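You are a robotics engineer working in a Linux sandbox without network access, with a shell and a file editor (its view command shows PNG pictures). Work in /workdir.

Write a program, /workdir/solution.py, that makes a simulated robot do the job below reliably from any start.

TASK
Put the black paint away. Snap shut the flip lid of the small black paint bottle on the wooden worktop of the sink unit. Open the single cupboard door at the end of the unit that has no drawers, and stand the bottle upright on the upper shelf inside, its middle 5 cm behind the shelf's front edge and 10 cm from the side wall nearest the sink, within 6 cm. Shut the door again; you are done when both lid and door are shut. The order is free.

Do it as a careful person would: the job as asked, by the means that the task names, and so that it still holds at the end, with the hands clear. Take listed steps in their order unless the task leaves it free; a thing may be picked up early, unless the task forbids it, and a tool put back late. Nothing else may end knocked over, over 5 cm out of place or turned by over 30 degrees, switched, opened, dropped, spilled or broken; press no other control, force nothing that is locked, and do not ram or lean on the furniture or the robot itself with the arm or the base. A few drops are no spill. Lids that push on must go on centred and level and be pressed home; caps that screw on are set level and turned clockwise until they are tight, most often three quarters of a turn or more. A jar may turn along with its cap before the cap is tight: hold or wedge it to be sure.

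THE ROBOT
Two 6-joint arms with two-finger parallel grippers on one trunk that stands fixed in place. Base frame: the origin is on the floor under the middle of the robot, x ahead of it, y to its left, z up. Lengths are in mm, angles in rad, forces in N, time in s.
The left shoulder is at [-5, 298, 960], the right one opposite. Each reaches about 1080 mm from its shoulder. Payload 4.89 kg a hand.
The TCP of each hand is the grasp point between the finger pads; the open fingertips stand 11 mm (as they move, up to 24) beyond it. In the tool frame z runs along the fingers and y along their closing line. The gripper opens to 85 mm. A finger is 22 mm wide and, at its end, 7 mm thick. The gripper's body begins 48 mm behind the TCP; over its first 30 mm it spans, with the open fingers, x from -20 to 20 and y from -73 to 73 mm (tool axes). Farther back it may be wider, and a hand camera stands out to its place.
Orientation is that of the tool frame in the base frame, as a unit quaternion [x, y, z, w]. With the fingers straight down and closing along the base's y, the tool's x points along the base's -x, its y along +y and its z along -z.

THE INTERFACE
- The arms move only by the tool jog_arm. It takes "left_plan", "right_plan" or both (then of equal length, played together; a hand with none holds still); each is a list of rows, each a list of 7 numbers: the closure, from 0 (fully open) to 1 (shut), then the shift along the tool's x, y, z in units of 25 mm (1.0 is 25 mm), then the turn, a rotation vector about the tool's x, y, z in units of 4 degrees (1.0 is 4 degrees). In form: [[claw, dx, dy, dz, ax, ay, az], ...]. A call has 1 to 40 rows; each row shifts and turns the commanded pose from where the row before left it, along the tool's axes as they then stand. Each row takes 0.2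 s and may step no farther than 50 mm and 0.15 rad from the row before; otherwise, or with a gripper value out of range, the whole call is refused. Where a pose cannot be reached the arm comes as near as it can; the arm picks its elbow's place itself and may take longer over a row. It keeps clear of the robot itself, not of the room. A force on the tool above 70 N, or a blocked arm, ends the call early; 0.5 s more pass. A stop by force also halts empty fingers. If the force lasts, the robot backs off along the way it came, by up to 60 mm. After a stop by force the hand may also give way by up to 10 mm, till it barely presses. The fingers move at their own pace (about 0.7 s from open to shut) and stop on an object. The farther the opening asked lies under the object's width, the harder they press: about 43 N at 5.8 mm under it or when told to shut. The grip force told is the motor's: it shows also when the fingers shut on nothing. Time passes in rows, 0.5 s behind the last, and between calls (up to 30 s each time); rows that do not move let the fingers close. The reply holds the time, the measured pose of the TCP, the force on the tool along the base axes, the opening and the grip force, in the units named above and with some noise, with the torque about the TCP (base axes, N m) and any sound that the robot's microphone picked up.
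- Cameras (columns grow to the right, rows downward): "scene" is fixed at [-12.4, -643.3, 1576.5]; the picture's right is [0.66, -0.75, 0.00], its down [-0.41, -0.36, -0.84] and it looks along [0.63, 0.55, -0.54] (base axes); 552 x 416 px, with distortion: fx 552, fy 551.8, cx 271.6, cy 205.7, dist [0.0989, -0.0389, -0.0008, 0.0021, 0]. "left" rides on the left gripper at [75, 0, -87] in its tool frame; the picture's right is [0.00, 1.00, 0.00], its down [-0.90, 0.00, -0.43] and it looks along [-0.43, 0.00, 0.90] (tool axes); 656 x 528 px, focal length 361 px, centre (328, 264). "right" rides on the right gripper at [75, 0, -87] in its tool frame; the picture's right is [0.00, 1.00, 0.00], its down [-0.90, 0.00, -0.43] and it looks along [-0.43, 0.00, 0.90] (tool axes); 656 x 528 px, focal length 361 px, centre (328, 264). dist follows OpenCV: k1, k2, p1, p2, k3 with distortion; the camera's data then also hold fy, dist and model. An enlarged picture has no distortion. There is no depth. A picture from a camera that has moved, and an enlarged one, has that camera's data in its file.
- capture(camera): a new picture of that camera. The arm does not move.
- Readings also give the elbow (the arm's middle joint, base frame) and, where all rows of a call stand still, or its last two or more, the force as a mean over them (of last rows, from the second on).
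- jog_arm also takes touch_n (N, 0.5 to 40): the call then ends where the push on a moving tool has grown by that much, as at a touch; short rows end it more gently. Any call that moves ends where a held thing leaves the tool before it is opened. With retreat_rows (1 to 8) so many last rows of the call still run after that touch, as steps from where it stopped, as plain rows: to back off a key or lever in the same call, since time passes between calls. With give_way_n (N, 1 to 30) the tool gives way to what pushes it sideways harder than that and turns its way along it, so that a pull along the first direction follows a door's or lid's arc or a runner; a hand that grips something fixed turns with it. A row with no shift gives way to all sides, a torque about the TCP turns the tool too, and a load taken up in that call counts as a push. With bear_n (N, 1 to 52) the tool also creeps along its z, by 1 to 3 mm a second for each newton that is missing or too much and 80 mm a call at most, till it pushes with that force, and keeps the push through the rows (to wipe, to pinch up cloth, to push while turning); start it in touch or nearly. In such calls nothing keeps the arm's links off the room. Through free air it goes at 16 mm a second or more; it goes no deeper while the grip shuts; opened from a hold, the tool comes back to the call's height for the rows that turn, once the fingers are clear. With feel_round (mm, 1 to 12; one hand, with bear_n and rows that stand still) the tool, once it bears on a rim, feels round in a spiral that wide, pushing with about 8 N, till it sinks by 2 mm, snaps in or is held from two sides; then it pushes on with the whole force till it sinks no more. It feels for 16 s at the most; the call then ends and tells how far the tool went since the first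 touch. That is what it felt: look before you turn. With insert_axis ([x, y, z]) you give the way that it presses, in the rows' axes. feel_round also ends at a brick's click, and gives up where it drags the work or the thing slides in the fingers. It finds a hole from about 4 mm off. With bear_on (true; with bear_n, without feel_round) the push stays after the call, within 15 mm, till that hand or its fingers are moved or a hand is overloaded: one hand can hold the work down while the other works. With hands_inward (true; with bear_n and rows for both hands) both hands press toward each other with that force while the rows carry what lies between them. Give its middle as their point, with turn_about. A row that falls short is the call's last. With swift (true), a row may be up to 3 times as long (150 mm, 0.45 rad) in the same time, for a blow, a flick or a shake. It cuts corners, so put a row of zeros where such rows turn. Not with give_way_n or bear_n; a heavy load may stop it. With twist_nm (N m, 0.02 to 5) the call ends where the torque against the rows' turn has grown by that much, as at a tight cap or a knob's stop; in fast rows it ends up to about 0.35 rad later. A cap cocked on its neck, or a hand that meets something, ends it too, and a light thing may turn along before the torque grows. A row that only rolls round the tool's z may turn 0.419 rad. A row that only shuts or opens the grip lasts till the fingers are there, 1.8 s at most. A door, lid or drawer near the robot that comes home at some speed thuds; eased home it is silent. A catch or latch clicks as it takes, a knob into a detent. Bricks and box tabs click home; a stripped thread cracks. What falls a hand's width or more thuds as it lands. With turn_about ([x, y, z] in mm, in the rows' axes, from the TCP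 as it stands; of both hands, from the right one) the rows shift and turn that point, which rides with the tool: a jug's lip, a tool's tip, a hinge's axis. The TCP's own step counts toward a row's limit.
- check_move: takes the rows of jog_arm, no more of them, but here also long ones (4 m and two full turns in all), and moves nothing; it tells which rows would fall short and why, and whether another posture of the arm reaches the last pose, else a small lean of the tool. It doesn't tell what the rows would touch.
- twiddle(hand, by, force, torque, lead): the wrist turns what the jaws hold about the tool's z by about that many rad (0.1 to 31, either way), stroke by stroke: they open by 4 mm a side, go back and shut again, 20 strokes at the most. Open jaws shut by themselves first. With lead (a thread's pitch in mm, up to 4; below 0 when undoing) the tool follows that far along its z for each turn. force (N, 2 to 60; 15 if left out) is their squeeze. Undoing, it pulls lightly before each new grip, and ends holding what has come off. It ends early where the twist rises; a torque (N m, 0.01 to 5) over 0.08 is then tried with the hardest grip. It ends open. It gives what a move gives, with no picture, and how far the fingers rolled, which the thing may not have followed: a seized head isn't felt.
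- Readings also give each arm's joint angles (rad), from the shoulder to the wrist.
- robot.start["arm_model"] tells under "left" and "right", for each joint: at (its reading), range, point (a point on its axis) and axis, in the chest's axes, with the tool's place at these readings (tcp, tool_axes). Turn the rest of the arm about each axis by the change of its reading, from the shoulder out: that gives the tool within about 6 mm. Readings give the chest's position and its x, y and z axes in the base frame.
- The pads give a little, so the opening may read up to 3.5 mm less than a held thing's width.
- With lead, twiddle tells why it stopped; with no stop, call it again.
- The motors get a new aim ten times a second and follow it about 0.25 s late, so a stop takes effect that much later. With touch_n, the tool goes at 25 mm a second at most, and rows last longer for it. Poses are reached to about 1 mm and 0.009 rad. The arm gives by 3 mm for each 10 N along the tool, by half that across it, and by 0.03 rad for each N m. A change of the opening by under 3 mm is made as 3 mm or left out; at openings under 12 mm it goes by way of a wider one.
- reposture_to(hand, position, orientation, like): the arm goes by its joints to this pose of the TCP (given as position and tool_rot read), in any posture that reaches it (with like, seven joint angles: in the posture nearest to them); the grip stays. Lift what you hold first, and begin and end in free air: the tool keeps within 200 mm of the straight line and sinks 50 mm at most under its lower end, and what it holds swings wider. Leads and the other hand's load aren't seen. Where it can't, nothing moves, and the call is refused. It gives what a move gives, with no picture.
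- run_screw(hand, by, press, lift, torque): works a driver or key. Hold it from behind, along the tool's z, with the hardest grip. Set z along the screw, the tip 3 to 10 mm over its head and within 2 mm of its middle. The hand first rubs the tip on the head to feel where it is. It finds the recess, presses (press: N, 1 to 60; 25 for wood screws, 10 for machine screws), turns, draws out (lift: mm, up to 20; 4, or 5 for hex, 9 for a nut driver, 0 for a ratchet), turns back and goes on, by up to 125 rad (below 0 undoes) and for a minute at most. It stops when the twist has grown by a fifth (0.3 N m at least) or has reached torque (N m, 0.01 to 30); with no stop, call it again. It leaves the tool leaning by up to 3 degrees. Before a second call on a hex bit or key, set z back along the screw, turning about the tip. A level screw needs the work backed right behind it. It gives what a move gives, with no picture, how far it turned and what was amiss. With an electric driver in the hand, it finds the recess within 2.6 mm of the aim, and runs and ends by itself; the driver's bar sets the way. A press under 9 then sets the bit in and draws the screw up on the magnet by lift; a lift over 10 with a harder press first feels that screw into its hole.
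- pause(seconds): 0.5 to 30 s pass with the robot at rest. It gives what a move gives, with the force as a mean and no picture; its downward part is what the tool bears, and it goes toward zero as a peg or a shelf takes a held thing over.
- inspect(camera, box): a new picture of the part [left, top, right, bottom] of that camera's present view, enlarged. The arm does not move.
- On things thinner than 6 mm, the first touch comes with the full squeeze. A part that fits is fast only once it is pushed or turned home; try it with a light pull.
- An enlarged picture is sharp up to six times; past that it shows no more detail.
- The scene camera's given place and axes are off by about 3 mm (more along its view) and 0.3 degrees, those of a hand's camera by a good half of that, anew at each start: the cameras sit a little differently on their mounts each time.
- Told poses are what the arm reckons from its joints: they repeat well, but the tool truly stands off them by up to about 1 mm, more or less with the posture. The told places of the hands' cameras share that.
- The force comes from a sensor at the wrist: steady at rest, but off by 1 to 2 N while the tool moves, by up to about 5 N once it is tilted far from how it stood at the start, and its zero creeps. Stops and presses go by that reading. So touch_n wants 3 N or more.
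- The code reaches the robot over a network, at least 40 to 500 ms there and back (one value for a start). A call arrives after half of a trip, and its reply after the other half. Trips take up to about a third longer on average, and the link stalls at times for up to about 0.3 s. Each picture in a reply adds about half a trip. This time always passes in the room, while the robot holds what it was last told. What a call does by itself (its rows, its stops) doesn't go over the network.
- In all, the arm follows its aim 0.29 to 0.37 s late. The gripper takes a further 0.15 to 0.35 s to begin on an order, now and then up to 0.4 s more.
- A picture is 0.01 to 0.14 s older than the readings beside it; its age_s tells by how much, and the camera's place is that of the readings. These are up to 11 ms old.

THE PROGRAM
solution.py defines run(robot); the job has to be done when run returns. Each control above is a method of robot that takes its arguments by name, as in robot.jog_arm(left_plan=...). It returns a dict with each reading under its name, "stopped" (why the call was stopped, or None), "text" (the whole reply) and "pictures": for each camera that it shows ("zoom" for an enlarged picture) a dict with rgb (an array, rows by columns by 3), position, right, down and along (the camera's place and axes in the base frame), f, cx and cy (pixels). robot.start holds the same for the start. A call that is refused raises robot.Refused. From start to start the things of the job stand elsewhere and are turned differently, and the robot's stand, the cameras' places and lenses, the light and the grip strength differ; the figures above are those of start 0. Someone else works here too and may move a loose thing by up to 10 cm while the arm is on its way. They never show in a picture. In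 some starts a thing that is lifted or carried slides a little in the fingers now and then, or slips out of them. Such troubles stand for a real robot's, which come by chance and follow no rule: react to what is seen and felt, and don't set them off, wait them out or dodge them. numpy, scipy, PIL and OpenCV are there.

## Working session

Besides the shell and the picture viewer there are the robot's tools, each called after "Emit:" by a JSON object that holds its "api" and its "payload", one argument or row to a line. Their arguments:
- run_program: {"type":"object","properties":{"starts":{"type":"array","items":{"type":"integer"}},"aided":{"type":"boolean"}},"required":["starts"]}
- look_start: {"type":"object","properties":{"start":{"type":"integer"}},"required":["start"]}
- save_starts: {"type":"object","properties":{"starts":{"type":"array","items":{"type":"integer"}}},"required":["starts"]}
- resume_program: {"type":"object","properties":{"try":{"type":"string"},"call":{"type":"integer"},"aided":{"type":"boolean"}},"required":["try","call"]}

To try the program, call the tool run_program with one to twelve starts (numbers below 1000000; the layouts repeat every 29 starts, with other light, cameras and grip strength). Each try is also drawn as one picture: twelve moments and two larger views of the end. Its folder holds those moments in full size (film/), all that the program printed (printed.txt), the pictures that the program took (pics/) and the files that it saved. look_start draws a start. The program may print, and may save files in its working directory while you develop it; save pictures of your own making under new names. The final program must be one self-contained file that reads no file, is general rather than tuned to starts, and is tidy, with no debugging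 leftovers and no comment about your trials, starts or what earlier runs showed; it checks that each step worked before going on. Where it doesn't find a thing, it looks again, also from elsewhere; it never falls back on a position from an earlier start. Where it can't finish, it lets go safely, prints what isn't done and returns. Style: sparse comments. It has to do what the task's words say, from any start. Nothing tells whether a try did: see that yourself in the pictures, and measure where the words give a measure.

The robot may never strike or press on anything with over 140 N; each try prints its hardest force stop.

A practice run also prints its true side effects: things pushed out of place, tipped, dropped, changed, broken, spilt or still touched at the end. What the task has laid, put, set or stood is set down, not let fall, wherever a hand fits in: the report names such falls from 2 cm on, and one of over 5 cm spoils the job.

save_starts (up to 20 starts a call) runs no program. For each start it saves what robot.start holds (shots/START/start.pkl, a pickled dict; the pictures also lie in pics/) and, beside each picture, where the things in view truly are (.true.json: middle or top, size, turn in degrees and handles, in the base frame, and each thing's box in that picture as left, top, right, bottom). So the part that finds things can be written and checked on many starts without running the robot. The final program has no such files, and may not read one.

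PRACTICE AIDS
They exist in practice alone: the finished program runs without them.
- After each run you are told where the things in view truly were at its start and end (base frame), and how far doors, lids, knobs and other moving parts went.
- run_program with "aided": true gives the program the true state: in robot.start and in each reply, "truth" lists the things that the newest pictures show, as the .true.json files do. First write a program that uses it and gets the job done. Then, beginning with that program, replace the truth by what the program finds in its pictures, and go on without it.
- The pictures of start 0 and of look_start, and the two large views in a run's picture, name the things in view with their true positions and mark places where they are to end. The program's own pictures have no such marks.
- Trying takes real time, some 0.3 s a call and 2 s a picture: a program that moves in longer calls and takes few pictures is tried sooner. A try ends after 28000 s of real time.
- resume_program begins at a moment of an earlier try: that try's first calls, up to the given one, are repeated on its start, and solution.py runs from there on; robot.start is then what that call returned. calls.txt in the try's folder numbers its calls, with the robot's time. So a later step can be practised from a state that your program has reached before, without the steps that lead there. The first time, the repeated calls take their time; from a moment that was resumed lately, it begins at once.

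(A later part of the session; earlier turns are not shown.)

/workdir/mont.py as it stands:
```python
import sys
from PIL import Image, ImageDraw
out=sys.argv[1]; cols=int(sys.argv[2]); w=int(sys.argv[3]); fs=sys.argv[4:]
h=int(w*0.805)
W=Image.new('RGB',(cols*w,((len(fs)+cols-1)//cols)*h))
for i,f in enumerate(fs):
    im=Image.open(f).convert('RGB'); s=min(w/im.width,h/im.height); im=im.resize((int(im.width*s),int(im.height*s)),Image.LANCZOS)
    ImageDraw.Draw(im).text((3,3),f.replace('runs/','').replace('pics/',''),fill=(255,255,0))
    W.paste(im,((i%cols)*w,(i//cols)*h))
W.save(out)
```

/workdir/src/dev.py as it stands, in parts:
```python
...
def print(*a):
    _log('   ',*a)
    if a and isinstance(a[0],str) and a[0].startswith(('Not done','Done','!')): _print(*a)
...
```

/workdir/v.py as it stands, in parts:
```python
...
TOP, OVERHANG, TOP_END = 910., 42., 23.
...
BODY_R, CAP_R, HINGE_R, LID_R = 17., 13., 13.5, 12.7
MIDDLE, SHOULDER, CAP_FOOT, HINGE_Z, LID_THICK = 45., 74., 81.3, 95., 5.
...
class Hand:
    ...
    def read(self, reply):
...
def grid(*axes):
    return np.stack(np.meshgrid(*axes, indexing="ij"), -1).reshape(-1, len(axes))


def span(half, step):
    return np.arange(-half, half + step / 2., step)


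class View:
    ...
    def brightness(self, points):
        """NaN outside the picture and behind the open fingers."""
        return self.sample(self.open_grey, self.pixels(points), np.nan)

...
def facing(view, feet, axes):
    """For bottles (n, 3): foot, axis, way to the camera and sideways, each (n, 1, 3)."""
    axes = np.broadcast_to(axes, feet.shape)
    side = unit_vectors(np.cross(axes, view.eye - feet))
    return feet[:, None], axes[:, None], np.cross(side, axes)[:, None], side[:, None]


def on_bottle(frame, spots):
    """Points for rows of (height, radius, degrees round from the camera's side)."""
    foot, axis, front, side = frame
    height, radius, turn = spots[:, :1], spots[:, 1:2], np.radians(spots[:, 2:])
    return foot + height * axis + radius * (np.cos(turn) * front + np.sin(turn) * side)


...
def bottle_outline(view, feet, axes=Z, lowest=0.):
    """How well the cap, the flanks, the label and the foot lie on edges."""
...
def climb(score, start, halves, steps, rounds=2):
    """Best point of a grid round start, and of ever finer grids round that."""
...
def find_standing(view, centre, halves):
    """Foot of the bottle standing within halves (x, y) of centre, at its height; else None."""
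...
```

Emit:
{"api": "run_program", "payload": {
  "starts": [2,3,5,11,15,16]
}}

```text
start 2: the program ran to its end; ended at 229 s after 121 calls; force stops 0; side effects: none; picture: runs/014_start2/film.png
truly, at the start (base frame, mm): black paint flip lid middle [782.0, -166.0, 1016.0], turned to 110.0 degrees (shut 0.0, open 165.0); wash-up unit cupboard door middle [777.0, 108.0, 510.0], turned to 0.0 degrees (shut 0.0, open 94.0); black paint bottle middle [798.0, -151.0, 956.0], turned 132.0 degrees; black paint bottle's cap middle [798.0, -151.0, 999.0], turned 132.0 degrees
truly, at the end (base frame, mm): wash-up unit cupboard door middle [777.0, 108.0, 510.0], turned to 0.0 degrees (shut 0.0, open 94.0)
truly, parts that move: black paint flip lid turns from 0 (shut) to 165 (open) degrees: 110 at the start, -0 to 110 on the way, -0 at the end; wash-up unit cupboard door turns from 0 (shut) to 94 (open) degrees: 0 at the start, 0 to 80.2 on the way, 0 at the end; left wash-up unit sink cupboard door turns from 0 (shut) to 94 (open) degrees: 0 at the start, 0 to 0 on the way, 0 at the end
! stage topple at [  15. -505.  910.] -48
Done: lid shut, bottle on the shelf, door shut.

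start 3: the program ran to its end; ended at 142 s after 69 calls; force stops 0; side effects: black bottle tipped; picture: runs/014_start3/film.png
truly, at the start (base frame, mm): black paint flip lid middle [748.0, -165.0, 1016.0], turned to 110.0 degrees (shut 0.0, open 165.0); wash-up unit cupboard door middle [777.0, 208.0, 510.0], turned to 0.0 degrees (shut 0.0, open 94.0); black paint bottle middle [770.0, -165.0, 956.0], turned 90.0 degrees; black paint bottle's cap middle [770.0, -165.0, 999.0], turned 90.0 degrees
truly, at the end (base frame, mm): black paint flip lid middle [789.0, -26.0, 926.0], turned to 0.0 degrees (shut 0.0, open 165.0); wash-up unit cupboard door middle [523.0, 403.0, 510.0], turned to 79.4 degrees (shut 0.0, open 94.0); black paint bottle middle [836.0, -5.0, 927.0], turned -69.0 degrees; black paint bottle's cap middle [797.0, -22.0, 926.0], turned -69.0 degrees; used two-inch brush middle [947.0, -85.0, 915.0], turned 5.0 degrees
truly, parts that move: black paint flip lid turns from 0 (shut) to 165 (open) degrees: 110 at the start, -0 to 110 on the way, 0 at the end; wash-up unit cupboard door turns from 0 (shut) to 94 (open) degrees: 0 at the start, 0 to 79.4 on the way, 79.4 at the end; left wash-up unit sink cupboard door turns from 0 (shut) to 94 (open) degrees: 0 at the start, 0 to 0 on the way, 0 at the end; plant sprayer trigger turns from 0 (shut) to 20 (open) degrees: -0 at the start, -0 to -0 on the way, -0 at the end
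! stage topple at [  85. -440.  910.] -155
Not done: shelving the bottle, shutting the door (the fallen bottle is out of reach).

start 5: the program ran to its end; ended at 226 s after 129 calls; force stops 0; side effects: black bottle tipped; picture: runs/014_start5/film.png
truly, at the start (base frame, mm): black paint flip lid middle [719.0, -72.0, 1016.0], turned to 110.0 degrees (shut 0.0, open 165.0); wash-up unit cupboard door middle [727.0, 158.0, 510.0], turned to 0.0 degrees (shut 0.0, open 94.0); black paint bottle middle [737.0, -61.0, 956.0], turned 121.0 degrees; black paint bottle's cap middle [737.0, -61.0, 999.0], turned 121.0 degrees
truly, at the end (base frame, mm): black paint flip lid middle [722.0, -70.0, 912.0], turned to -0.0 degrees (shut 0.0, open 165.0); wash-up unit cupboard door middle [727.0, 158.0, 510.0], turned to -0.0 degrees (shut 0.0, open 94.0); black paint bottle middle [722.0, -71.0, 963.0], turned -36.0 degrees; black paint bottle's cap middle [722.0, -71.0, 921.0], turned -36.0 degrees
truly, parts that move: black paint flip lid turns from 0 (shut) to 165 (open) degrees: 110 at the start, -0 to 110 on the way, -0 at the end; wash-up unit cupboard door turns from 0 (shut) to 94 (open) degrees: 0 at the start, 0 to 75 on the way, -0 at the end; left wash-up unit sink cupboard door turns from 0 (shut) to 94 (open) degrees: 0 at the start, 0 to 0 on the way, 0 at the end
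! stage topple at [  15. -474.  910.] -9
! the bottle is no longer where it was
! the bottle is no longer where it was
! the bottle is no longer where it was
! the bottle is no longer where it was
! the bottle is no longer where it was
Not done: shelving the bottle (the bottle keeps getting away).

start 11: the program ran to its end; ended at 189 s after 98 calls; force stops 0; side effects: black bottle tipped; picture: runs/014_start11/film.png
truly, at the start (base frame, mm): black paint flip lid middle [866.0, -175.0, 1016.0], turned to 110.0 degrees (shut 0.0, open 165.0); wash-up unit cupboard door middle [877.0, 108.0, 510.0], turned to 0.0 degrees (shut 0.0, open 94.0); black paint bottle middle [886.0, -182.0, 956.0], turned 71.0 degrees
truly, at the end (base frame, mm): black paint flip lid middle [871.0, -185.0, 926.0], turned to 0.0 degrees (shut 0.0, open 165.0); wash-up unit cupboard door middle [877.0, 108.0, 510.0], turned to -0.0 degrees (shut 0.0, open 94.0); black paint bottle middle [872.0, -133.0, 927.0], turned -180.0 degrees; black paint bottle's cap middle [871.0, -176.0, 926.0], turned -180.0 degrees
truly, parts that move: black paint flip lid turns from 0 (shut) to 165 (open) degrees: 110 at the start, -0 to 110 on the way, 0 at the end; wash-up unit cupboard door turns from 0 (shut) to 94 (open) degrees: 0 at the start, 0 to 80.4 on the way, -0 at the end; left wash-up unit sink cupboard door turns from 0 (shut) to 94 (open) degrees: 0 at the start, 0 to 0 on the way, 0 at the end
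! stage topple at [  85. -440.  910.] -103
Not done: shelving the bottle (the right hand does not get to [ 873. -111. 1000.]).

start 15: the program ran to its end; ended at 171 s after 91 calls; force stops 0; side effects: black bottle tipped; picture: runs/014_start15/film.png
truly, at the start (base frame, mm): black paint flip lid middle [818.0, -74.0, 1016.0], turned to 110.0 degrees (shut 0.0, open 165.0); wash-up unit cupboard door middle [777.0, 158.0, 510.0], turned to 0.0 degrees (shut 0.0, open 94.0); black paint bottle middle [799.0, -64.0, 956.0], turned -117.0 degrees; black paint bottle's cap middle [799.0, -64.0, 999.0], turned -117.0 degrees
truly, at the end (base frame, mm): black paint flip lid middle [770.0, -17.0, 926.0], turned to -0.0 degrees (shut 0.0, open 165.0); wash-up unit cupboard door middle [523.0, 356.0, 510.0], turned to 80.0 degrees (shut 0.0, open 94.0); black paint bottle middle [770.0, -69.0, 927.0], turned -178.0 degrees; black paint bottle's cap middle [770.0, -26.0, 926.0], turned -178.0 degrees
truly, parts that move: black paint flip lid turns from 0 (shut) to 165 (open) degrees: 110 at the start, -0 to 110 on the way, -0 at the end; wash-up unit cupboard door turns from 0 (shut) to 94 (open) degrees: 0 at the start, 0 to 80.1 on the way, 80 at the end; left wash-up unit sink cupboard door turns from 0 (shut) to 94 (open) degrees: 0 at the start, 0 to 0 on the way, 0 at the end
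! stage topple at [  15. -495.  910.] 46
Not done: shelving the bottle, shutting the door (the right hand does not get to [ 772.  -80. 1000.]).

start 16: the program ran to its end; ended at 207 s after 111 calls; force stops 0; side effects: none; picture: runs/014_start16/film.png
truly, at the start (base frame, mm): black paint flip lid middle [717.0, -245.0, 1016.0], turned to 110.0 degrees (shut 0.0, open 165.0); wash-up unit cupboard door middle [727.0, 58.0, 510.0], turned to 0.0 degrees (shut 0.0, open 94.0); black paint bottle middle [702.0, -260.0, 956.0], turned -45.0 degrees; black paint bottle's cap middle [702.0, -260.0, 999.0], turned -45.0 degrees
truly, at the end (base frame, mm): wash-up unit cupboard door middle [727.0, 58.0, 510.0], turned to -0.0 degrees (shut 0.0, open 94.0)
truly, parts that move: black paint flip lid turns from 0 (shut) to 165 (open) degrees: 110 at the start, -0 to 110 on the way, -0 at the end; wash-up unit cupboard door turns from 0 (shut) to 94 (open) degrees: 0 at the start, 0 to 76.2 on the way, -0 at the end; left wash-up unit sink cupboard door turns from 0 (shut) to 94 (open) degrees: 0 at the start, 0 to 0 on the way, 0 at the end
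! stage topple at [  85. -440.  910.] 105
Done: lid shut, bottle on the shelf, door shut.
```

```bash
cd /workdir && for s in 3 5 11 15; do echo == $s; awk '/stage topple/{f=1} f' runs/014_start$s/log.txt | cut -c1-210 | head -50; done
```

```text
== 3
    ! stage topple at [  85. -440.  910.] -155
#55 _s work r 111.5 [854.9, 16.7, 994.4] F [2.9, -2.6, -0.6] w 32.4 31.4 
#56 grip _s r 113.4 [854.9, 16.6, 994.9] F [2.7, -2.6, 0.6] w 85.2 0.2 
#57 _s work r 114.9 [817.5, 2.2, 1085.0] F [3.6, -2.4, -0.1] w 85.2 0.1 
#58 overlook find_bottle r 117.2 [508.6, 37.1, 1131.0] F [1.2, -2.3, -1.6] w 85.2 0.0 
#59 overlook find_bottle r 118.2 [509.1, 35.8, 1129.7] F [0.7, -2.4, -1.2] w 85.2 0.0 
#60 pic12 right overlook find_bottle 
    lying (array([840.4,  -4.9, 927. ]), np.float64(201.0)) 0.665663480758667
#61 change_posture stand_up r 121.8 [429.0, -230.4, 1199.1] F [0.9, -1.4, -1.9] w 85.2 0.1 
#62 reposture change_posture r 126.8 [430.3, -230.5, 1259.7] F [-0.2, 0.4, -0.6] w 85.2 0.1 
#63 stand_up find_bottle r 129.4 [719.1, -52.6, 1107.5] F [-0.2, -0.3, 0.1] w 85.2 0.1 
#64 pic13 right sighted stand_up 
    lying (array([841.9,  -4.9, 927. ]), np.float64(203.0)) 0.7201913595199585
#65 stand_up find_bottle r 135.8 [718.6, -51.5, 1068.9] F [0.0, 0.0, 0.3] w 85.2 0.1 right hand out of reach, approached as far as the arm can: row 24 (row 24:  
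#66 stand_up find_bottle r 136.9 [718.6, -51.5, 1068.9] F [-0.3, 0.1, 0.3] w 85.2 0.1 right hand out of reach, approached as far as the arm can: row 1 (row 1: jo 
#67 rest_right free_left r 138.9 [625.0, -174.8, 1075.0] F [0.7, -1.2, -1.5] w 85.2 0.2 right hand out of reach, approached as far as the arm can: row 5 (row 5: jo 
#68 grip let_go l 140.6 [473.4, 393.6, 859.3] F [0.1, 0.2, -0.4] w 54.8 0.1 
#69 let_go wind_up l 142.2 [473.5, 393.5, 930.5] F [0.3, 0.1, -0.3] w 54.8 0.0 
    Not done: shelving the bottle, shutting the door (the fallen bottle is out of reach).
== 5
    ! stage topple at [  15. -474.  910.] -9
#54 _s work r 96.0 [733.1, -68.1, 969.3] F [0.8, -0.8, -1.5] w 32.3 43.9 
#55 grip _s r 97.7 [733.1, -68.1, 969.0] F [0.4, -0.5, -0.7] w 85.1 0.0 
#56 _s work r 99.0 [697.5, -87.0, 1058.1] F [0.5, -0.5, -0.9] w 85.1 0.1 
#57 overlook find_bottle r 100.8 [458.4, -13.8, 1129.7] F [1.0, -2.1, -1.3] w 85.1 0.0 
#58 pic12 right overlook find_bottle 
    lying (array([730.3, -71.6, 927. ]), np.float64(182.0)) 0.4053986668586731
#59 change_posture stand_up r 103.7 [428.9, -229.4, 1199.8] F [-0.1, -1.6, -0.9] w 85.1 0.0 
#60 reposture change_posture r 108.4 [429.9, -230.2, 1259.6] F [0.1, 0.1, -0.1] w 85.1 0.1 
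#61 stand_up find_bottle r 111.5 [667.4, -101.0, 1107.5] F [0.1, 0.0, 0.0] w 85.1 0.0 
#62 pic13 right sighted stand_up 
    lying (array([753.9, -70.4, 927. ]), np.float64(183.0)) 0.3779107630252838
#63 stand_up find_bottle r 117.0 [668.0, -101.9, 1068.2] F [-0.2, 0.3, 0.0] w 85.1 0.1 
#64 stand_up find_bottle r 118.3 [754.2, -71.0, 1008.3] F [-0.1, -0.5, 0.0] w 85.1 0.1 
#65 pic14 right sighted stand_up 
    lying (array([753.9, -71.6, 927. ]), np.float64(184.0)) 0.3401547074317932
#66 stand_up find_bottle r 121.0 [753.5, -70.7, 977.8] F [-0.3, -0.3, 0.2] w 62.4 0.1 
#67 stand_up find_bottle r 123.4 [754.6, -70.6, 937.6] F [0.0, -0.2, -0.1] w 62.4 0.0 
#68 grip clasp r 124.9 [754.5, -70.7, 937.8] F [-0.9, -0.4, 1.6] w 32.8 43.9 
#69 carry stand_up r 128.4 [721.4, -74.8, 968.1] F [1.0, -0.3, -0.8] w 32.8 43.6 
#70 stand_up find_bottle r 131.7 [721.1, -73.6, 937.7] F [0.6, -0.2, 0.9] w 32.8 44.0 stopped in row 12 (right hand): the force on the tool changed by as much as 
#71 grip stand_up r 132.8 [721.0, -73.6, 937.6] F [-0.1, 0.2, 0.0] w 41.9 0.1 
#72 stand_up find_bottle r 135.1 [720.9, -65.4, 937.6] F [-0.1, -0.8, 0.3] w 41.9 0.1 
#73 grip clasp r 136.4 [720.9, -65.2, 937.1] F [-0.2, -0.7, 0.9] w 33.3 43.9 
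#74 carry stand_up r 140.1 [721.5, -81.2, 999.5] F [-0.1, 0.0, -1.6] w 33.3 43.5 
#75 set_down stand_up r 142.2 [721.7, -81.0, 985.9] F [0.3, -0.5, 1.2] w 33.3 43.6 stopped in row 7 (right hand): the force on the tool changed by as much as  
#76 grip check_hold r 143.0 [721.7, -81.0, 985.9] F [0.1, -0.2, 0.5] w 33.3 43.8 
#77 set_down stand_up r 144.2 [721.7, -81.2, 985.8] F [0.1, -0.1, 1.2] w 33.3 44.2 stopped in row 3 (right hand): the force on the tool changed by as much as  
#78 grip check_hold r 145.1 [721.7, -81.2, 985.9] F [0.1, -0.1, 0.8] w 33.3 43.9 
#79 grip let_go r 146.6 [721.7, -81.2, 985.8] F [0.0, -0.3, -0.4] w 60.0 0.2 
#80 let_go back_off r 147.7 [721.4, -102.4, 1006.9] F [0.6, -0.1, -0.7] w 60.0 0.1 
#81 stand_up find_bottle r 151.7 [668.1, -101.1, 1108.0] F [-0.1, 0.2, -0.3] w 60.0 0.0 
#82 change_posture stand_up r 154.4 [430.4, -230.6, 1200.3] F [0.0, -0.2, -0.4] w 85.1 0.1 
#83 reposture change_posture r 159.1 [430.2, -230.1, 1199.8] F [0.7, -2.1, -0.8] w 85.1 0.0 
#84 close_in pick_up r 161.2 [608.8, -100.9, 1003.7] F [0.1, -1.7, -1.3] w 85.1 0.1 
#85 pic15 right close_in pick_up 
    seen None
#86 close_in pick_up r 162.2 [608.9, -101.2, 1003.7] F [0.1, -2.3, -1.2] w 85.1 0.1 
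    ! the bottle is no longer where it was
#87 overlook find_bottle r 164.5 [458.5, -353.7, 1129.5] F [0.9, -1.5, -1.1] w 85.1 0.1 
#88 pic16 right overlook find_bottle 
    found [750.7 -41.9 910. ]
#89 close_in pick_up r 167.2 [667.9, -89.4, 1045.5] F [0.6, -1.1, -1.5] w 85.1 0.0 
#90 close_in pick_up r 168.1 [666.9, -88.4, 1048.1] F [0.5, -1.4, -0.9] w 85.1 0.0 
#91 pic17 right close_in pick_up 
    seen [728.8 -69.2 910. ]
#92 close_in pick_up r 169.1 [666.9, -88.5, 1047.0] F [0.3, -1.6, -1.0] w 85.1 0.0 
    ! the bottle is no longer where it was
#93 overlook find_bottle r 171.0 [457.2, -153.9, 1130.4] F [0.5, -2.0, -1.0] w 85.1 0.1 
#94 pic18 right overlook find_bottle 
== 11
    ! stage topple at [  85. -440.  910.] -103
#54 _s work r 95.7 [955.3, -79.0, 994.3] F [-4.2, 1.4, 0.2] w 31.2 34.9 
#55 grip _s r 97.3 [955.8, -78.9, 994.3] F [-4.1, 1.9, 0.9] w 84.8 0.1 
#56 _s work r 98.8 [917.5, -91.1, 1084.9] F [-4.5, 1.7, 0.8] w 84.8 0.0 
#57 overlook find_bottle r 101.0 [609.6, -59.0, 1129.6] F [-2.6, 1.9, 0.4] w 84.8 0.0 
#58 pic12 right overlook find_bottle 
    lying (array([912.9, -76.6, 927. ]), np.float64(205.0)) 0.6975085139274597
#59 change_posture stand_up r 104.0 [429.4, -229.9, 1200.7] F [-2.0, 1.6, 0.9] w 84.8 0.1 
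#60 reposture change_posture r 108.6 [430.3, -229.5, 1259.6] F [-0.8, 1.2, 0.0] w 84.8 0.0 
#61 stand_up find_bottle r 111.3 [817.2, -141.6, 1108.3] F [0.1, 1.3, -0.1] w 85.3 0.1 
#62 pic13 right sighted stand_up 
    lying (array([914.4, -79.3, 927. ]), np.float64(206.0)) 0.6765928268432617
#63 stand_up find_bottle r 117.2 [817.1, -142.1, 1067.2] F [-0.4, 0.4, 0.3] w 85.3 0.0 
#64 stand_up find_bottle r 119.4 [911.2, -81.2, 1007.5] F [-1.1, 0.6, -0.2] w 85.3 0.0 
#65 pic14 right sighted stand_up 
    lying (array([911.4, -77.4, 927. ]), np.float64(206.0)) 0.6736612319946289
#66 stand_up find_bottle r 121.2 [908.7, -79.4, 976.8] F [-0.1, 0.4, 0.1] w 62.0 0.1 
#67 stand_up find_bottle r 123.5 [909.8, -79.3, 938.8] F [-0.9, 0.3, -0.5] w 62.0 0.0 
#68 grip clasp r 125.5 [909.4, -79.4, 938.7] F [-1.7, 0.2, 0.5] w 32.8 33.6 
#69 carry stand_up r 128.2 [872.8, -121.5, 967.1] F [-0.3, 0.3, -0.8] w 32.8 33.6 
#70 stand_up find_bottle r 131.1 [872.5, -122.2, 941.6] F [-1.6, 0.7, 0.6] w 32.8 33.4 stopped in row 11 (right hand): the force on the tool changed by as much as 
#71 grip stand_up r 132.3 [872.5, -122.3, 941.6] F [-1.0, 0.2, 0.1] w 42.0 0.0 
#72 stand_up find_bottle r 135.1 [872.7, -125.9, 936.7] F [-2.6, 0.4, -1.3] w 42.0 0.0 
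#73 grip clasp r 136.5 [872.7, -126.1, 936.0] F [-2.6, 0.3, 0.5] w 33.2 34.5 
#74 carry stand_up r 139.6 [870.9, -118.9, 998.4] F [0.1, -0.9, -0.7] w 33.2 34.6 right hand out of reach, approached as far as the arm can: row 11 (row 11:  
#75 free_right wind_up r 143.3 [870.6, -118.4, 958.6] F [0.4, -0.3, -0.4] w 33.2 34.9 stopped in row 16 (right hand): the force on the tool changed by as much as 
#76 grip let_go r 144.6 [870.6, -118.4, 958.8] F [0.6, -0.5, 0.3] w 60.3 0.0 
#77 let_go back_off r 146.0 [868.8, -112.2, 1002.2] F [0.3, 0.2, -0.4] w 60.8 0.0 right hand out of reach, approached as far as the arm can: row 3 (row 3: jo 
#78 rest_right free_left r 150.1 [641.9, -390.4, 1079.3] F [-2.1, 2.1, 0.2] w 60.3 0.1 
#79 swing shut_door l 154.0 [700.3, 110.9, 858.7] F [-2.0, -1.7, 1.3] w 18.1 17.1 
    door 35.799389449650846
#80 grip let_go l 156.0 [700.0, 112.2, 859.0] F [-0.2, -0.2, -0.1] w 85.3 0.2 
#81 let_go leave_top_edge l 157.5 [699.5, 113.3, 949.9] F [-0.4, -0.2, -0.5] w 85.3 0.1 
#82 let_go leave_top_edge l 158.4 [700.7, 112.5, 948.5] F [-0.3, -0.2, -0.1] w 85.3 0.0 
#83 look_down_on_door leave_top_edge l 159.2 [700.5, 112.5, 948.7] F [-0.3, 0.2, -0.1] w 85.3 0.1 
#84 pic15 left look_down_on_door leave_top_edge 
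    doorseen 36.00000000000003 0.36346054
#85 down_to_handle shut_door l 162.7 [543.2, 96.5, 978.7] F [0.6, -0.2, 0.2] w 55.2 0.0 
#86 take shut_door l 164.5 [549.6, 19.5, 750.4] F [0.8, -0.8, 1.2] w 55.2 0.0 
#87 take shut_door l 166.4 [564.9, 7.5, 728.3] F [1.1, -1.4, 1.1] w 54.7 0.0 
#88 grip take l 168.1 [563.2, 5.4, 728.6] F [-2.9, -6.2, 0.8] w 11.6 34.5 
#89 swing shut_door l 173.5 [828.6, -106.3, 728.6] F [-6.1, -5.7, 1.7] w 11.6 34.7 heard: click 
    door 0.355844572014405
#90 shut_door free_left l 174.8 [828.3, -106.3, 728.6] F [1.6, -3.6, 1.5] w 11.6 35.0 stopped in row 4 (left hand): the force on the tool changed by as much as w 
    gap 3.4675614975929463 True
#91 grip let_go l 176.5 [828.7, -103.1, 727.7] F [1.0, -1.6, 1.6] w 55.6 0.0 
#92 let_go up_from_handle l 177.8 [784.0, -100.2, 780.2] F [1.3, -1.8, 1.1] w 55.6 0.1 
#93 let_go up_from_handle l 178.6 [784.6, -102.3, 781.7] F [1.1, -1.0, 1.3] w 55.6 0.1 
#94 up_from_handle shut_door l 181.1 [542.9, 96.4, 977.1] F [0.4, -1.0, 0.3] w 55.6 0.0 
#95 up_from_handle shut_door l 182.0 [544.8, 96.3, 979.2] F [0.3, -0.4, 0.0] w 55.6 0.0 
== 15
    ! stage topple at [  15. -495.  910.] 46
#63 _s work r 117.7 [783.4, -86.2, 968.1] F [0.0, -1.6, -1.2] w 32.5 35.7 
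#64 grip _s r 119.4 [783.8, -86.4, 968.0] F [-0.5, -2.4, 0.1] w 85.2 0.2 
#65 _s work r 120.8 [748.0, -104.2, 1057.6] F [-0.2, -1.7, -1.2] w 85.2 0.2 
#66 overlook find_bottle r 122.9 [508.0, -11.3, 1129.9] F [-0.8, -2.5, -0.8] w 85.2 0.1 
#67 pic13 right overlook find_bottle 
    lying (array([813. , -65.1, 927. ]), np.float64(46.0)) 0.4507952332496643
#68 change_posture stand_up r 126.0 [429.4, -229.7, 1199.3] F [-1.3, -2.4, -0.3] w 85.2 0.1 
#69 reposture change_posture r 130.8 [429.9, -230.1, 1260.4] F [0.0, 0.1, -0.1] w 85.2 0.0 
#70 stand_up find_bottle r 134.0 [717.2, -98.9, 1106.8] F [0.0, -0.6, 0.4] w 85.2 0.1 
#71 stand_up find_bottle r 135.0 [717.1, -96.7, 1107.6] F [0.2, -0.2, 0.5] w 85.2 0.1 
#72 pic14 right sighted stand_up 
    lying (array([808.2, -65.1, 927. ]), np.float64(47.0)) 0.6522079706192017
#73 stand_up find_bottle r 138.0 [717.0, -96.6, 1068.0] F [0.0, -1.1, 0.7] w 85.2 0.0 
#74 stand_up find_bottle r 139.3 [808.7, -65.1, 1008.3] F [-0.1, -0.4, 0.5] w 85.2 0.0 
#75 pic15 right sighted stand_up 
    lying (array([808.2, -65.1, 927. ]), np.float64(47.0)) 0.6373425126075745
#76 stand_up find_bottle r 141.4 [808.6, -65.0, 977.8] F [-0.2, 0.1, 0.5] w 62.4 0.1 
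#77 stand_up find_bottle r 143.7 [808.8, -65.1, 937.7] F [-0.3, -0.2, 0.7] w 62.4 0.0 
#78 grip clasp r 145.3 [808.8, -66.0, 938.1] F [-0.6, 0.2, 1.0] w 33.2 35.8 
#79 carry stand_up r 147.5 [770.6, -72.6, 967.8] F [0.3, -0.7, -0.4] w 33.2 35.7 
#80 stand_up find_bottle r 150.5 [772.0, -71.5, 938.1] F [0.0, -0.7, 1.0] w 33.2 36.1 stopped in row 11 (right hand): the force on the tool changed by as much as 
#81 grip stand_up r 151.9 [772.0, -71.5, 938.1] F [-0.1, -0.4, 0.5] w 42.0 0.0 
#82 stand_up find_bottle r 154.2 [771.7, -64.1, 937.1] F [0.0, 1.0, 0.7] w 42.0 0.0 
#83 grip clasp r 156.2 [771.5, -64.2, 936.8] F [-0.6, 0.9, 1.0] w 33.2 35.5 
#84 carry stand_up r 157.4 [770.7, -64.8, 978.7] F [-0.3, 1.1, -0.6] w 33.2 35.9 right hand out of reach, approached as far as the arm can: row 2 (row 2: jo 
#85 free_right wind_up r 161.5 [770.2, -65.0, 936.7] F [-0.1, 0.8, 0.6] w 33.2 36.0 stopped in row 17 (right hand): the force on the tool changed by as much as 
#86 grip let_go r 162.8 [770.3, -65.1, 936.7] F [-0.1, 0.6, 0.8] w 60.4 0.0 
#87 let_go back_off r 164.0 [769.5, -49.9, 951.7] F [-0.1, 0.6, 0.0] w 60.4 0.2 right hand out of reach, approached as far as the arm can: row 2 (row 2: jo 
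#88 rest_right free_left r 167.4 [556.6, -315.3, 1070.6] F [-1.0, -2.6, -1.3] w 60.4 0.0 right hand out of reach, approached as far as the arm can: row 12 (row 12:  
#89 rest_right free_left r 168.3 [556.1, -316.2, 1070.6] F [-1.0, -2.6, -1.0] w 60.4 0.2 right hand out of reach, approached as far as the arm can: row 1 (row 1: jo 
#90 grip let_go l 169.9 [474.4, 347.6, 859.7] F [-0.7, 0.0, -0.4] w 54.7 0.1 
#91 let_go wind_up l 171.4 [473.8, 347.6, 930.4] F [0.0, 0.1, -1.0] w 54.7 0.1 
    Not done: shelving the bottle, shutting the door (the right hand does not get to [ 772.  -80. 1000.]).
```

```bash
cd /workdir && cat > t9.py <<'EOF'
import pickle,glob,numpy as np,sys,re
from PIL import Image
def load(run):
    L=pickle.load(open(run+'/log.pkl','rb'))
    pics=sorted(f for f in glob.glob(run+'/pics/*.png') if not f.split('/')[-1].startswith('000_'))
    assert len(pics)==len(L),(len(pics),len(L))
    for l,f in zip(L,pics):
        l['file']=f
    return L
if __name__=='__main__':
    for r in sorted(glob.glob('runs/013_*')+glob.glob('runs/014_*')):
        L=load(r)
        print(r,[(l['file'].split('/')[-1][:3],l['fn'][0]) for l in L if l['fn'][0] in('overlook','sighted','stand_up')][2:])
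EOF
python t9.py; python - <<'EOF'
import pickle,numpy as np
np.set_printoptions(precision=2,suppress=True)
s=pickle.load(open('/workdir/shots/0/start.pkl','rb'))
print(s['arm_model']['right'])
EOF
```

```text
runs/013_start0 [('075', 'overlook')]
runs/013_start12 [('079', 'overlook')]
runs/013_start2 [('072', 'overlook'), ('077', 'stand_up')]
runs/013_start3 [('076', 'overlook')]
runs/013_start5 [('074', 'overlook'), ('081', 'stand_up'), ('087', 'overlook'), ('093', 'stand_up'), ('098', 'overlook'), ('105', 'stand_up'), ('110', 'overlook'), ('116', 'stand_up'), ('122', 'overlook'), ('127', 'stand_up')]
runs/014_start11 [('074', 'overlook'), ('079', 'sighted'), ('083', 'sighted')]
runs/014_start15 [('086', 'overlook'), ('092', 'sighted'), ('096', 'sighted')]
runs/014_start16 [('075', 'overlook')]
runs/014_start2 [('076', 'overlook'), ('081', 'sighted'), ('085', 'sighted')]
runs/014_start3 [('077', 'overlook'), ('082', 'sighted')]
runs/014_start5 [('074', 'overlook'), ('079', 'sighted'), ('083', 'sighted'), ('111', 'overlook'), ('118', 'overlook'), ('123', 'overlook'), ('130', 'overlook')]
{'at': [0.14067, -0.22253, 0.0, 1.44356, 1.22156, 1.57097, 0.14067], 'range': [[-2.96706, 2.96706], [-1.65806, 1.95477], [0.0, 0.0], [0.03491, 2.86234], [-1.15192, 4.76475], [-2.96706, 2.96706], [-3.05433, 3.05433]], 'point': [[60.0, -420.0, 0.0], [40.6, -283.4, 0.0], [40.6, -283.4, 0.0], [-33.8, -426.2, 414.5], [330.8, -374.6, 548.8], [313.0, -248.8, 548.8], [412.1, -234.8, 448.9]], 'axis': [[0.0, 0.0, 1.0], [-0.1403, 0.9901, 0.0], [0.0, 0.0, 0.0], [-0.1403, 0.9901, 0.0], [0.1403, -0.9901, 0.0], [-0.9901, -0.1403, -0.0005], [0.0005, 0.0, -1.0]], 'slides': [False, False, False, False, False, False, False], 'tcp': [412.1, -234.8, 306.9], 'tool_axes': [[-1.0, 0.0, -0.0005], [0.0, 1.0, 0.0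], [0.0005, 0.0, -1.0]]}
```

```bash
cd /workdir && python mont.py /tmp/m.png 3 500 runs/014_start5/pics/074_right.png runs/014_start5/pics/079_right.png runs/014_start5/pics/083_right.png runs/014_start11/pics/079_right.png runs/014_start15/pics/092_right.png runs/014_start3/pics/082_right.png
```

```text
(no output)
```

View /tmp/m.png

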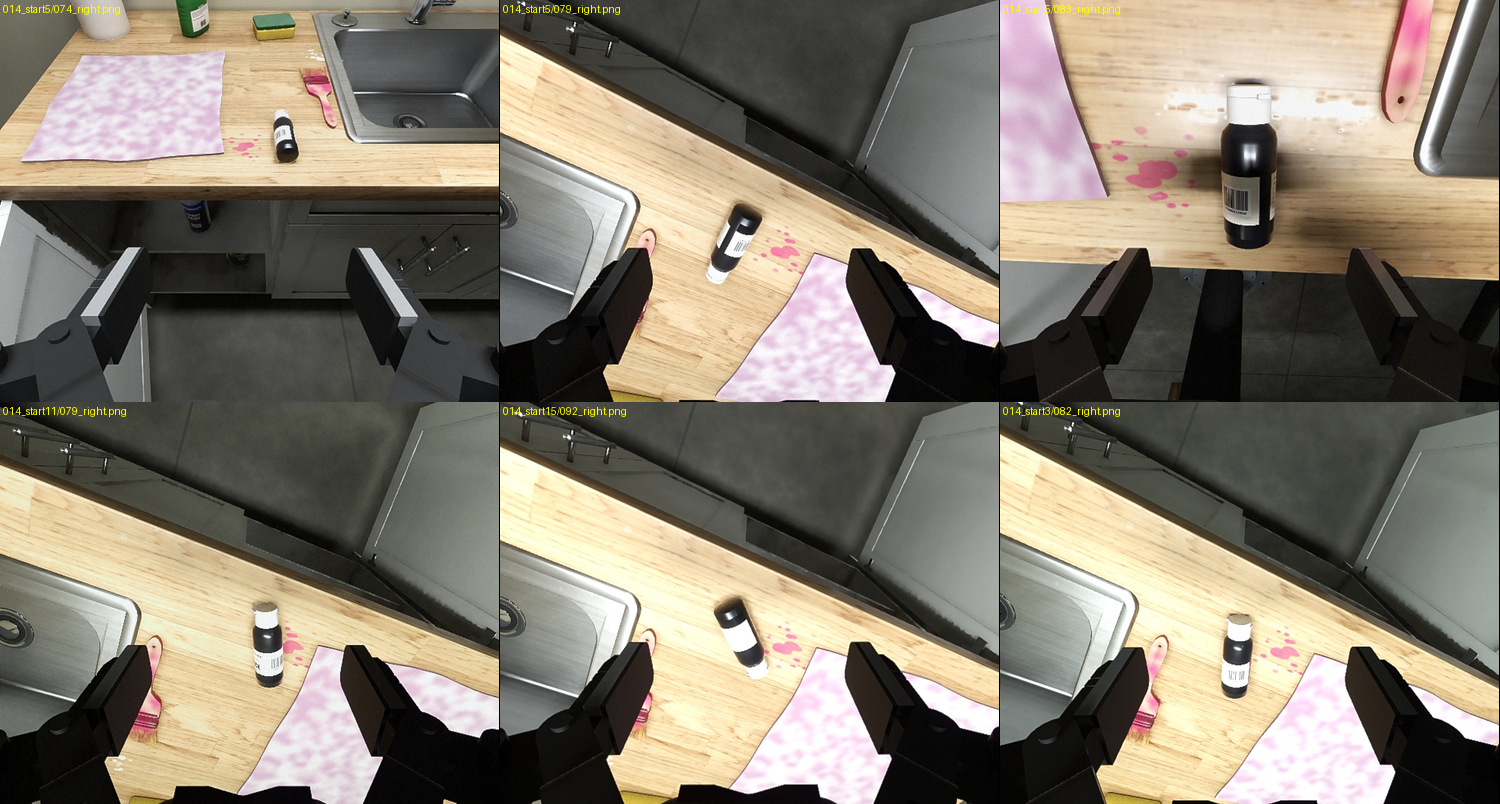

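```bash
cd /workdir && cat > t10.py <<'EOF'
import time,sys
from t9 import *
import v
from v import *
v.print=lambda *a:None
truth={'013_start2':(806.6,-164,315),'013_start3':(833,5,203),'013_start5':(767,-60,1),'014_start11':(912,-78,206),'014_start15':(808,-65,47),'014_start2':None,'014_start3':(839,-5,203),'014_start5':(767,-70,3)}
def find_lying2(view, centre, halves):
    def poses(trials):
        axes = np.cos(np.radians(trials[:, 2:])) * X + np.sin(np.radians(trials[:, 2:])) * Y
        return centre + trials * [1., 1., 0.] + BODY_R * Z - MIDDLE * axes, axes

    def contrast_of(trials):
        frame = facing(view, *poses(trials))
        def shade(*spots):
            return np.log(view.brightness(on_bottle(frame, grid(*spots))) + 0.05)
        ends = [np.median(shade(heights, [BODY_R], [-50., -25., 25., 50.]), 1) for heights in ([6., 14.], [57., 64., 71.])]
        cap = shade([86., 93.], [CAP_R], [-35., 0., 35.]).mean(1)
        beside = [shade([10., 35., 60., 70.], [BODY_R + 7.], [turn]).mean(1) for turn in (-88., 88.)]
        return np.nan_to_num(0.5*np.min([cap, *beside], 0)+0.5*cap - np.max(ends, 0))

    def fit(trials):
        return bottle_outline(view, *poses(trials)) + 0.1 * contrast_of(trials)

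    trials = grid(span(halves[0], 6.), span(halves[1], 6.), np.arange(0., 360., 15.))
    contrast = np.hstack([contrast_of(part) for part in np.array_split(trials, 24)])
    best, best_score = None, 0.
    for _ in range(6):
        guess = trials[np.argmax(contrast)]
        found, score = climb(fit, guess, (9., 9., 16.), (1.5, 1.5, 4.), 3)
        if score > best_score and contrast_of(found[None])[0] > 0.3:
            best, best_score = (centre + found * [1., 1., 0.] + BODY_R * Z, found[2], contrast_of(found[None])[0]), score
        contrast[np.linalg.norm((trials - guess) * [1., 1., 0.5], axis=1) < 15.] = 0.
    return best,best_score
np.set_printoptions(precision=1,suppress=True)
for r in truth:
    L=load('runs/'+r); t=open('runs/'+r+'/log.txt').read()
    o=np.array([float(x) for x in re.findall(r'-?\d+\.\d*',t.split('unit [')[1].split(']')[0])])
    for l in [l for l in L if l['fn'][0] in('overlook','sighted','stand_up')][2:]:
        pic=dict(l['pic'],rgb=np.array(Image.open(l['file']).convert('RGB'))); view=View(pic)
        t0=time.time()
        if l['fn'][0]=='overlook': area=(np.array([o[0]+150,view.eye[1],TOP]),(190.,330.))
        else: area=(np.array([*(np.array((truth[r] or (806,-164,0))[:2])+[-40,10]),TOP]),(84.,84.))
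        print(r,l['file'][-13:],l['fn'][0],truth[r],find_lying2(view,*area),round(time.time()-t0,1), find_standing(view,*area))
EOF
python t10.py
```

```text
013_start2 072_right.png overlook (806.6, -164, 315) ((array([ 802.6, -161.1,  927. ]), np.float64(317.0), np.float32(1.1402493)), 0.5346869826316833) 0.8 None
013_start2 077_right.png stand_up (806.6, -164, 315) ((array([ 806.7, -164.1,  927. ]), np.float64(315.0), np.float32(1.33771)), 0.6045534610748291) 0.3 None
013_start3 076_right.png overlook (833, 5, 203) ((array([834.6,   8. , 927. ]), np.float64(204.0), np.float32(0.74907833)), 0.6943581104278564) 0.8 None
013_start5 074_right.png overlook (767, -60, 1) ((array([763.8, -59.9, 927. ]), np.float64(1.0), np.float32(0.94185543)), 0.4945509433746338) 0.9 None
013_start5 081_right.png stand_up (767, -60, 1) ((array([766.8, -60.5, 927. ]), np.float64(2.0), np.float32(1.4211457)), 0.5888565182685852) 0.3 None
013_start5 087_right.png overlook (767, -60, 1) ((array([764.1, -59.6, 927. ]), np.float64(1.0), np.float32(0.965797)), 0.49471384286880493) 0.8 None
013_start5 093_right.png stand_up (767, -60, 1) ((array([771.2, -60.9, 927. ]), np.float64(1.0), np.float32(0.99204636)), 0.5686683058738708) 0.3 None
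013_start5 098_right.png overlook (767, -60, 1) ((array([764.5, -60.2, 927. ]), np.float64(2.0), np.float32(0.9696629)), 0.5102085471153259) 0.8 None
013_start5 105_right.png stand_up (767, -60, 1) ((array([752.5, -57.1, 927. ]), np.float64(181.0), np.float32(1.1683676)), 0.3620986044406891) 0.3 None
013_start5 110_right.png overlook (767, -60, 1) ((array([764.9, -59.8, 927. ]), np.float64(2.0), np.float32(0.89336544)), 0.4895666241645813) 0.8 None
013_start5 116_right.png stand_up (767, -60, 1) ((array([747.2, -57.1, 927. ]), np.float64(180.0), np.float32(1.3047724)), 0.30751311779022217) 0.3 None
013_start5 122_right.png overlook (767, -60, 1) ((array([766. , -59.5, 927. ]), np.float64(1.0), np.float32(0.91045684)), 0.5009900331497192) 0.9 None
013_start5 127_right.png stand_up (767, -60, 1) ((array([766.8, -60.1, 927. ]), np.float64(1.0), np.float32(1.3930194)), 0.6070316433906555) 0.3 None
014_start11 074_right.png overlook (912, -78, 206) ((array([912.9, -76.7, 927. ]), np.float64(205.0), np.float32(0.9324517)), 0.709212601184845) 0.9 None
014_start11 079_right.png sighted (912, -78, 206) ((array([914. , -79.2, 927. ]), np.float64(206.0), np.float32(1.1844012)), 0.7400557994842529) 0.3 None
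014_start11 083_right.png sighted (912, -78, 206) ((array([911.4, -77.4, 927. ]), np.float64(206.0), np.float32(1.4293017)), 0.7140642404556274) 0.3 None
014_start15 086_right.png overlook (808, -65, 47) ((array([812.6, -65.3, 927. ]), np.float64(45.0), np.float32(1.0566134)), 0.49705350399017334) 0.9 None
014_start15 092_right.png sighted (808, -65, 47) ((array([808.1, -65.1, 927. ]), np.float64(47.0), np.float32(1.1556193)), 0.6640947461128235) 0.3 None
014_start15 096_right.png sighted (808, -65, 47) ((array([808.5, -65.1, 927. ]), np.float64(47.0), np.float32(1.2011983)), 0.6618977189064026) 0.3 None
014_start2 076_right.png overlook None ((array([ 815. , -149.7,  927. ]), np.float64(310.0), np.float32(1.0050727)), 0.5626837611198425) 0.8 None
014_start2 081_right.png sighted None ((array([ 814.8, -144.6,  927. ]), np.float64(129.0), np.float32(1.0839965)), 0.4910756051540375) 0.3 None
014_start2 085_right.png sighted None ((array([ 817.4, -153.2,  927. ]), np.float64(310.0), np.float32(1.3552539)), 0.6328466534614563) 0.3 None
014_start3 077_right.png overlook (839, -5, 203) ((array([840. ,  -5.6, 927. ]), np.float64(200.0), np.float32(0.7405748)), 0.6679862141609192) 0.9 None
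014_start3 082_right.png sighted (839, -5, 203) ((array([841.8,  -4.8, 927. ]), np.float64(203.0), np.float32(1.1853167)), 0.7563816905021667) 0.4 None
014_start5 074_right.png overlook (767, -70, 3) ((array([763.3, -70.1, 927. ]), np.float64(2.0), np.float32(0.9840359)), 0.5773782730102539) 0.9 None
014_start5 079_right.png sighted (767, -70, 3) ((array([769. , -69.4, 927. ]), np.float64(2.0), np.float32(1.2633511)), 0.6509081125259399) 0.3 None
014_start5 083_right.png sighted (767, -70, 3) ((array([764.9, -70.9, 927. ]), np.float64(3.0), np.float32(1.4822004)), 0.6173079609870911) 0.3 None
014_start5 111_right.png overlook (767, -70, 3) ((array([788.8, -15.5, 927. ]), np.float64(244.0), np.float32(0.8986106)), 0.22183382511138916) 0.9 [750.8 -41.8 910. ]
014_start5 118_right.png overlook (767, -70, 3) ((array([794.4, -54.5, 927. ]), np.float64(7.0), np.float32(0.80312914)), 0.3483920693397522) 0.9 [750.6 -62.8 910. ]
014_start5 123_right.png overlook (767, -70, 3) ((array([793.7, -91. , 927. ]), np.float64(345.0), np.float32(0.44868916)), 0.32017531991004944) 0.9 [750.3 -78.1 910. ]
014_start5 130_right.png overlook (767, -70, 3) ((array([789.9, -13.2, 927. ]), np.float64(247.0), np.float32(0.73212606)), 0.22442345321178436) 0.9 [750.9 -41.3 910. ]
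```

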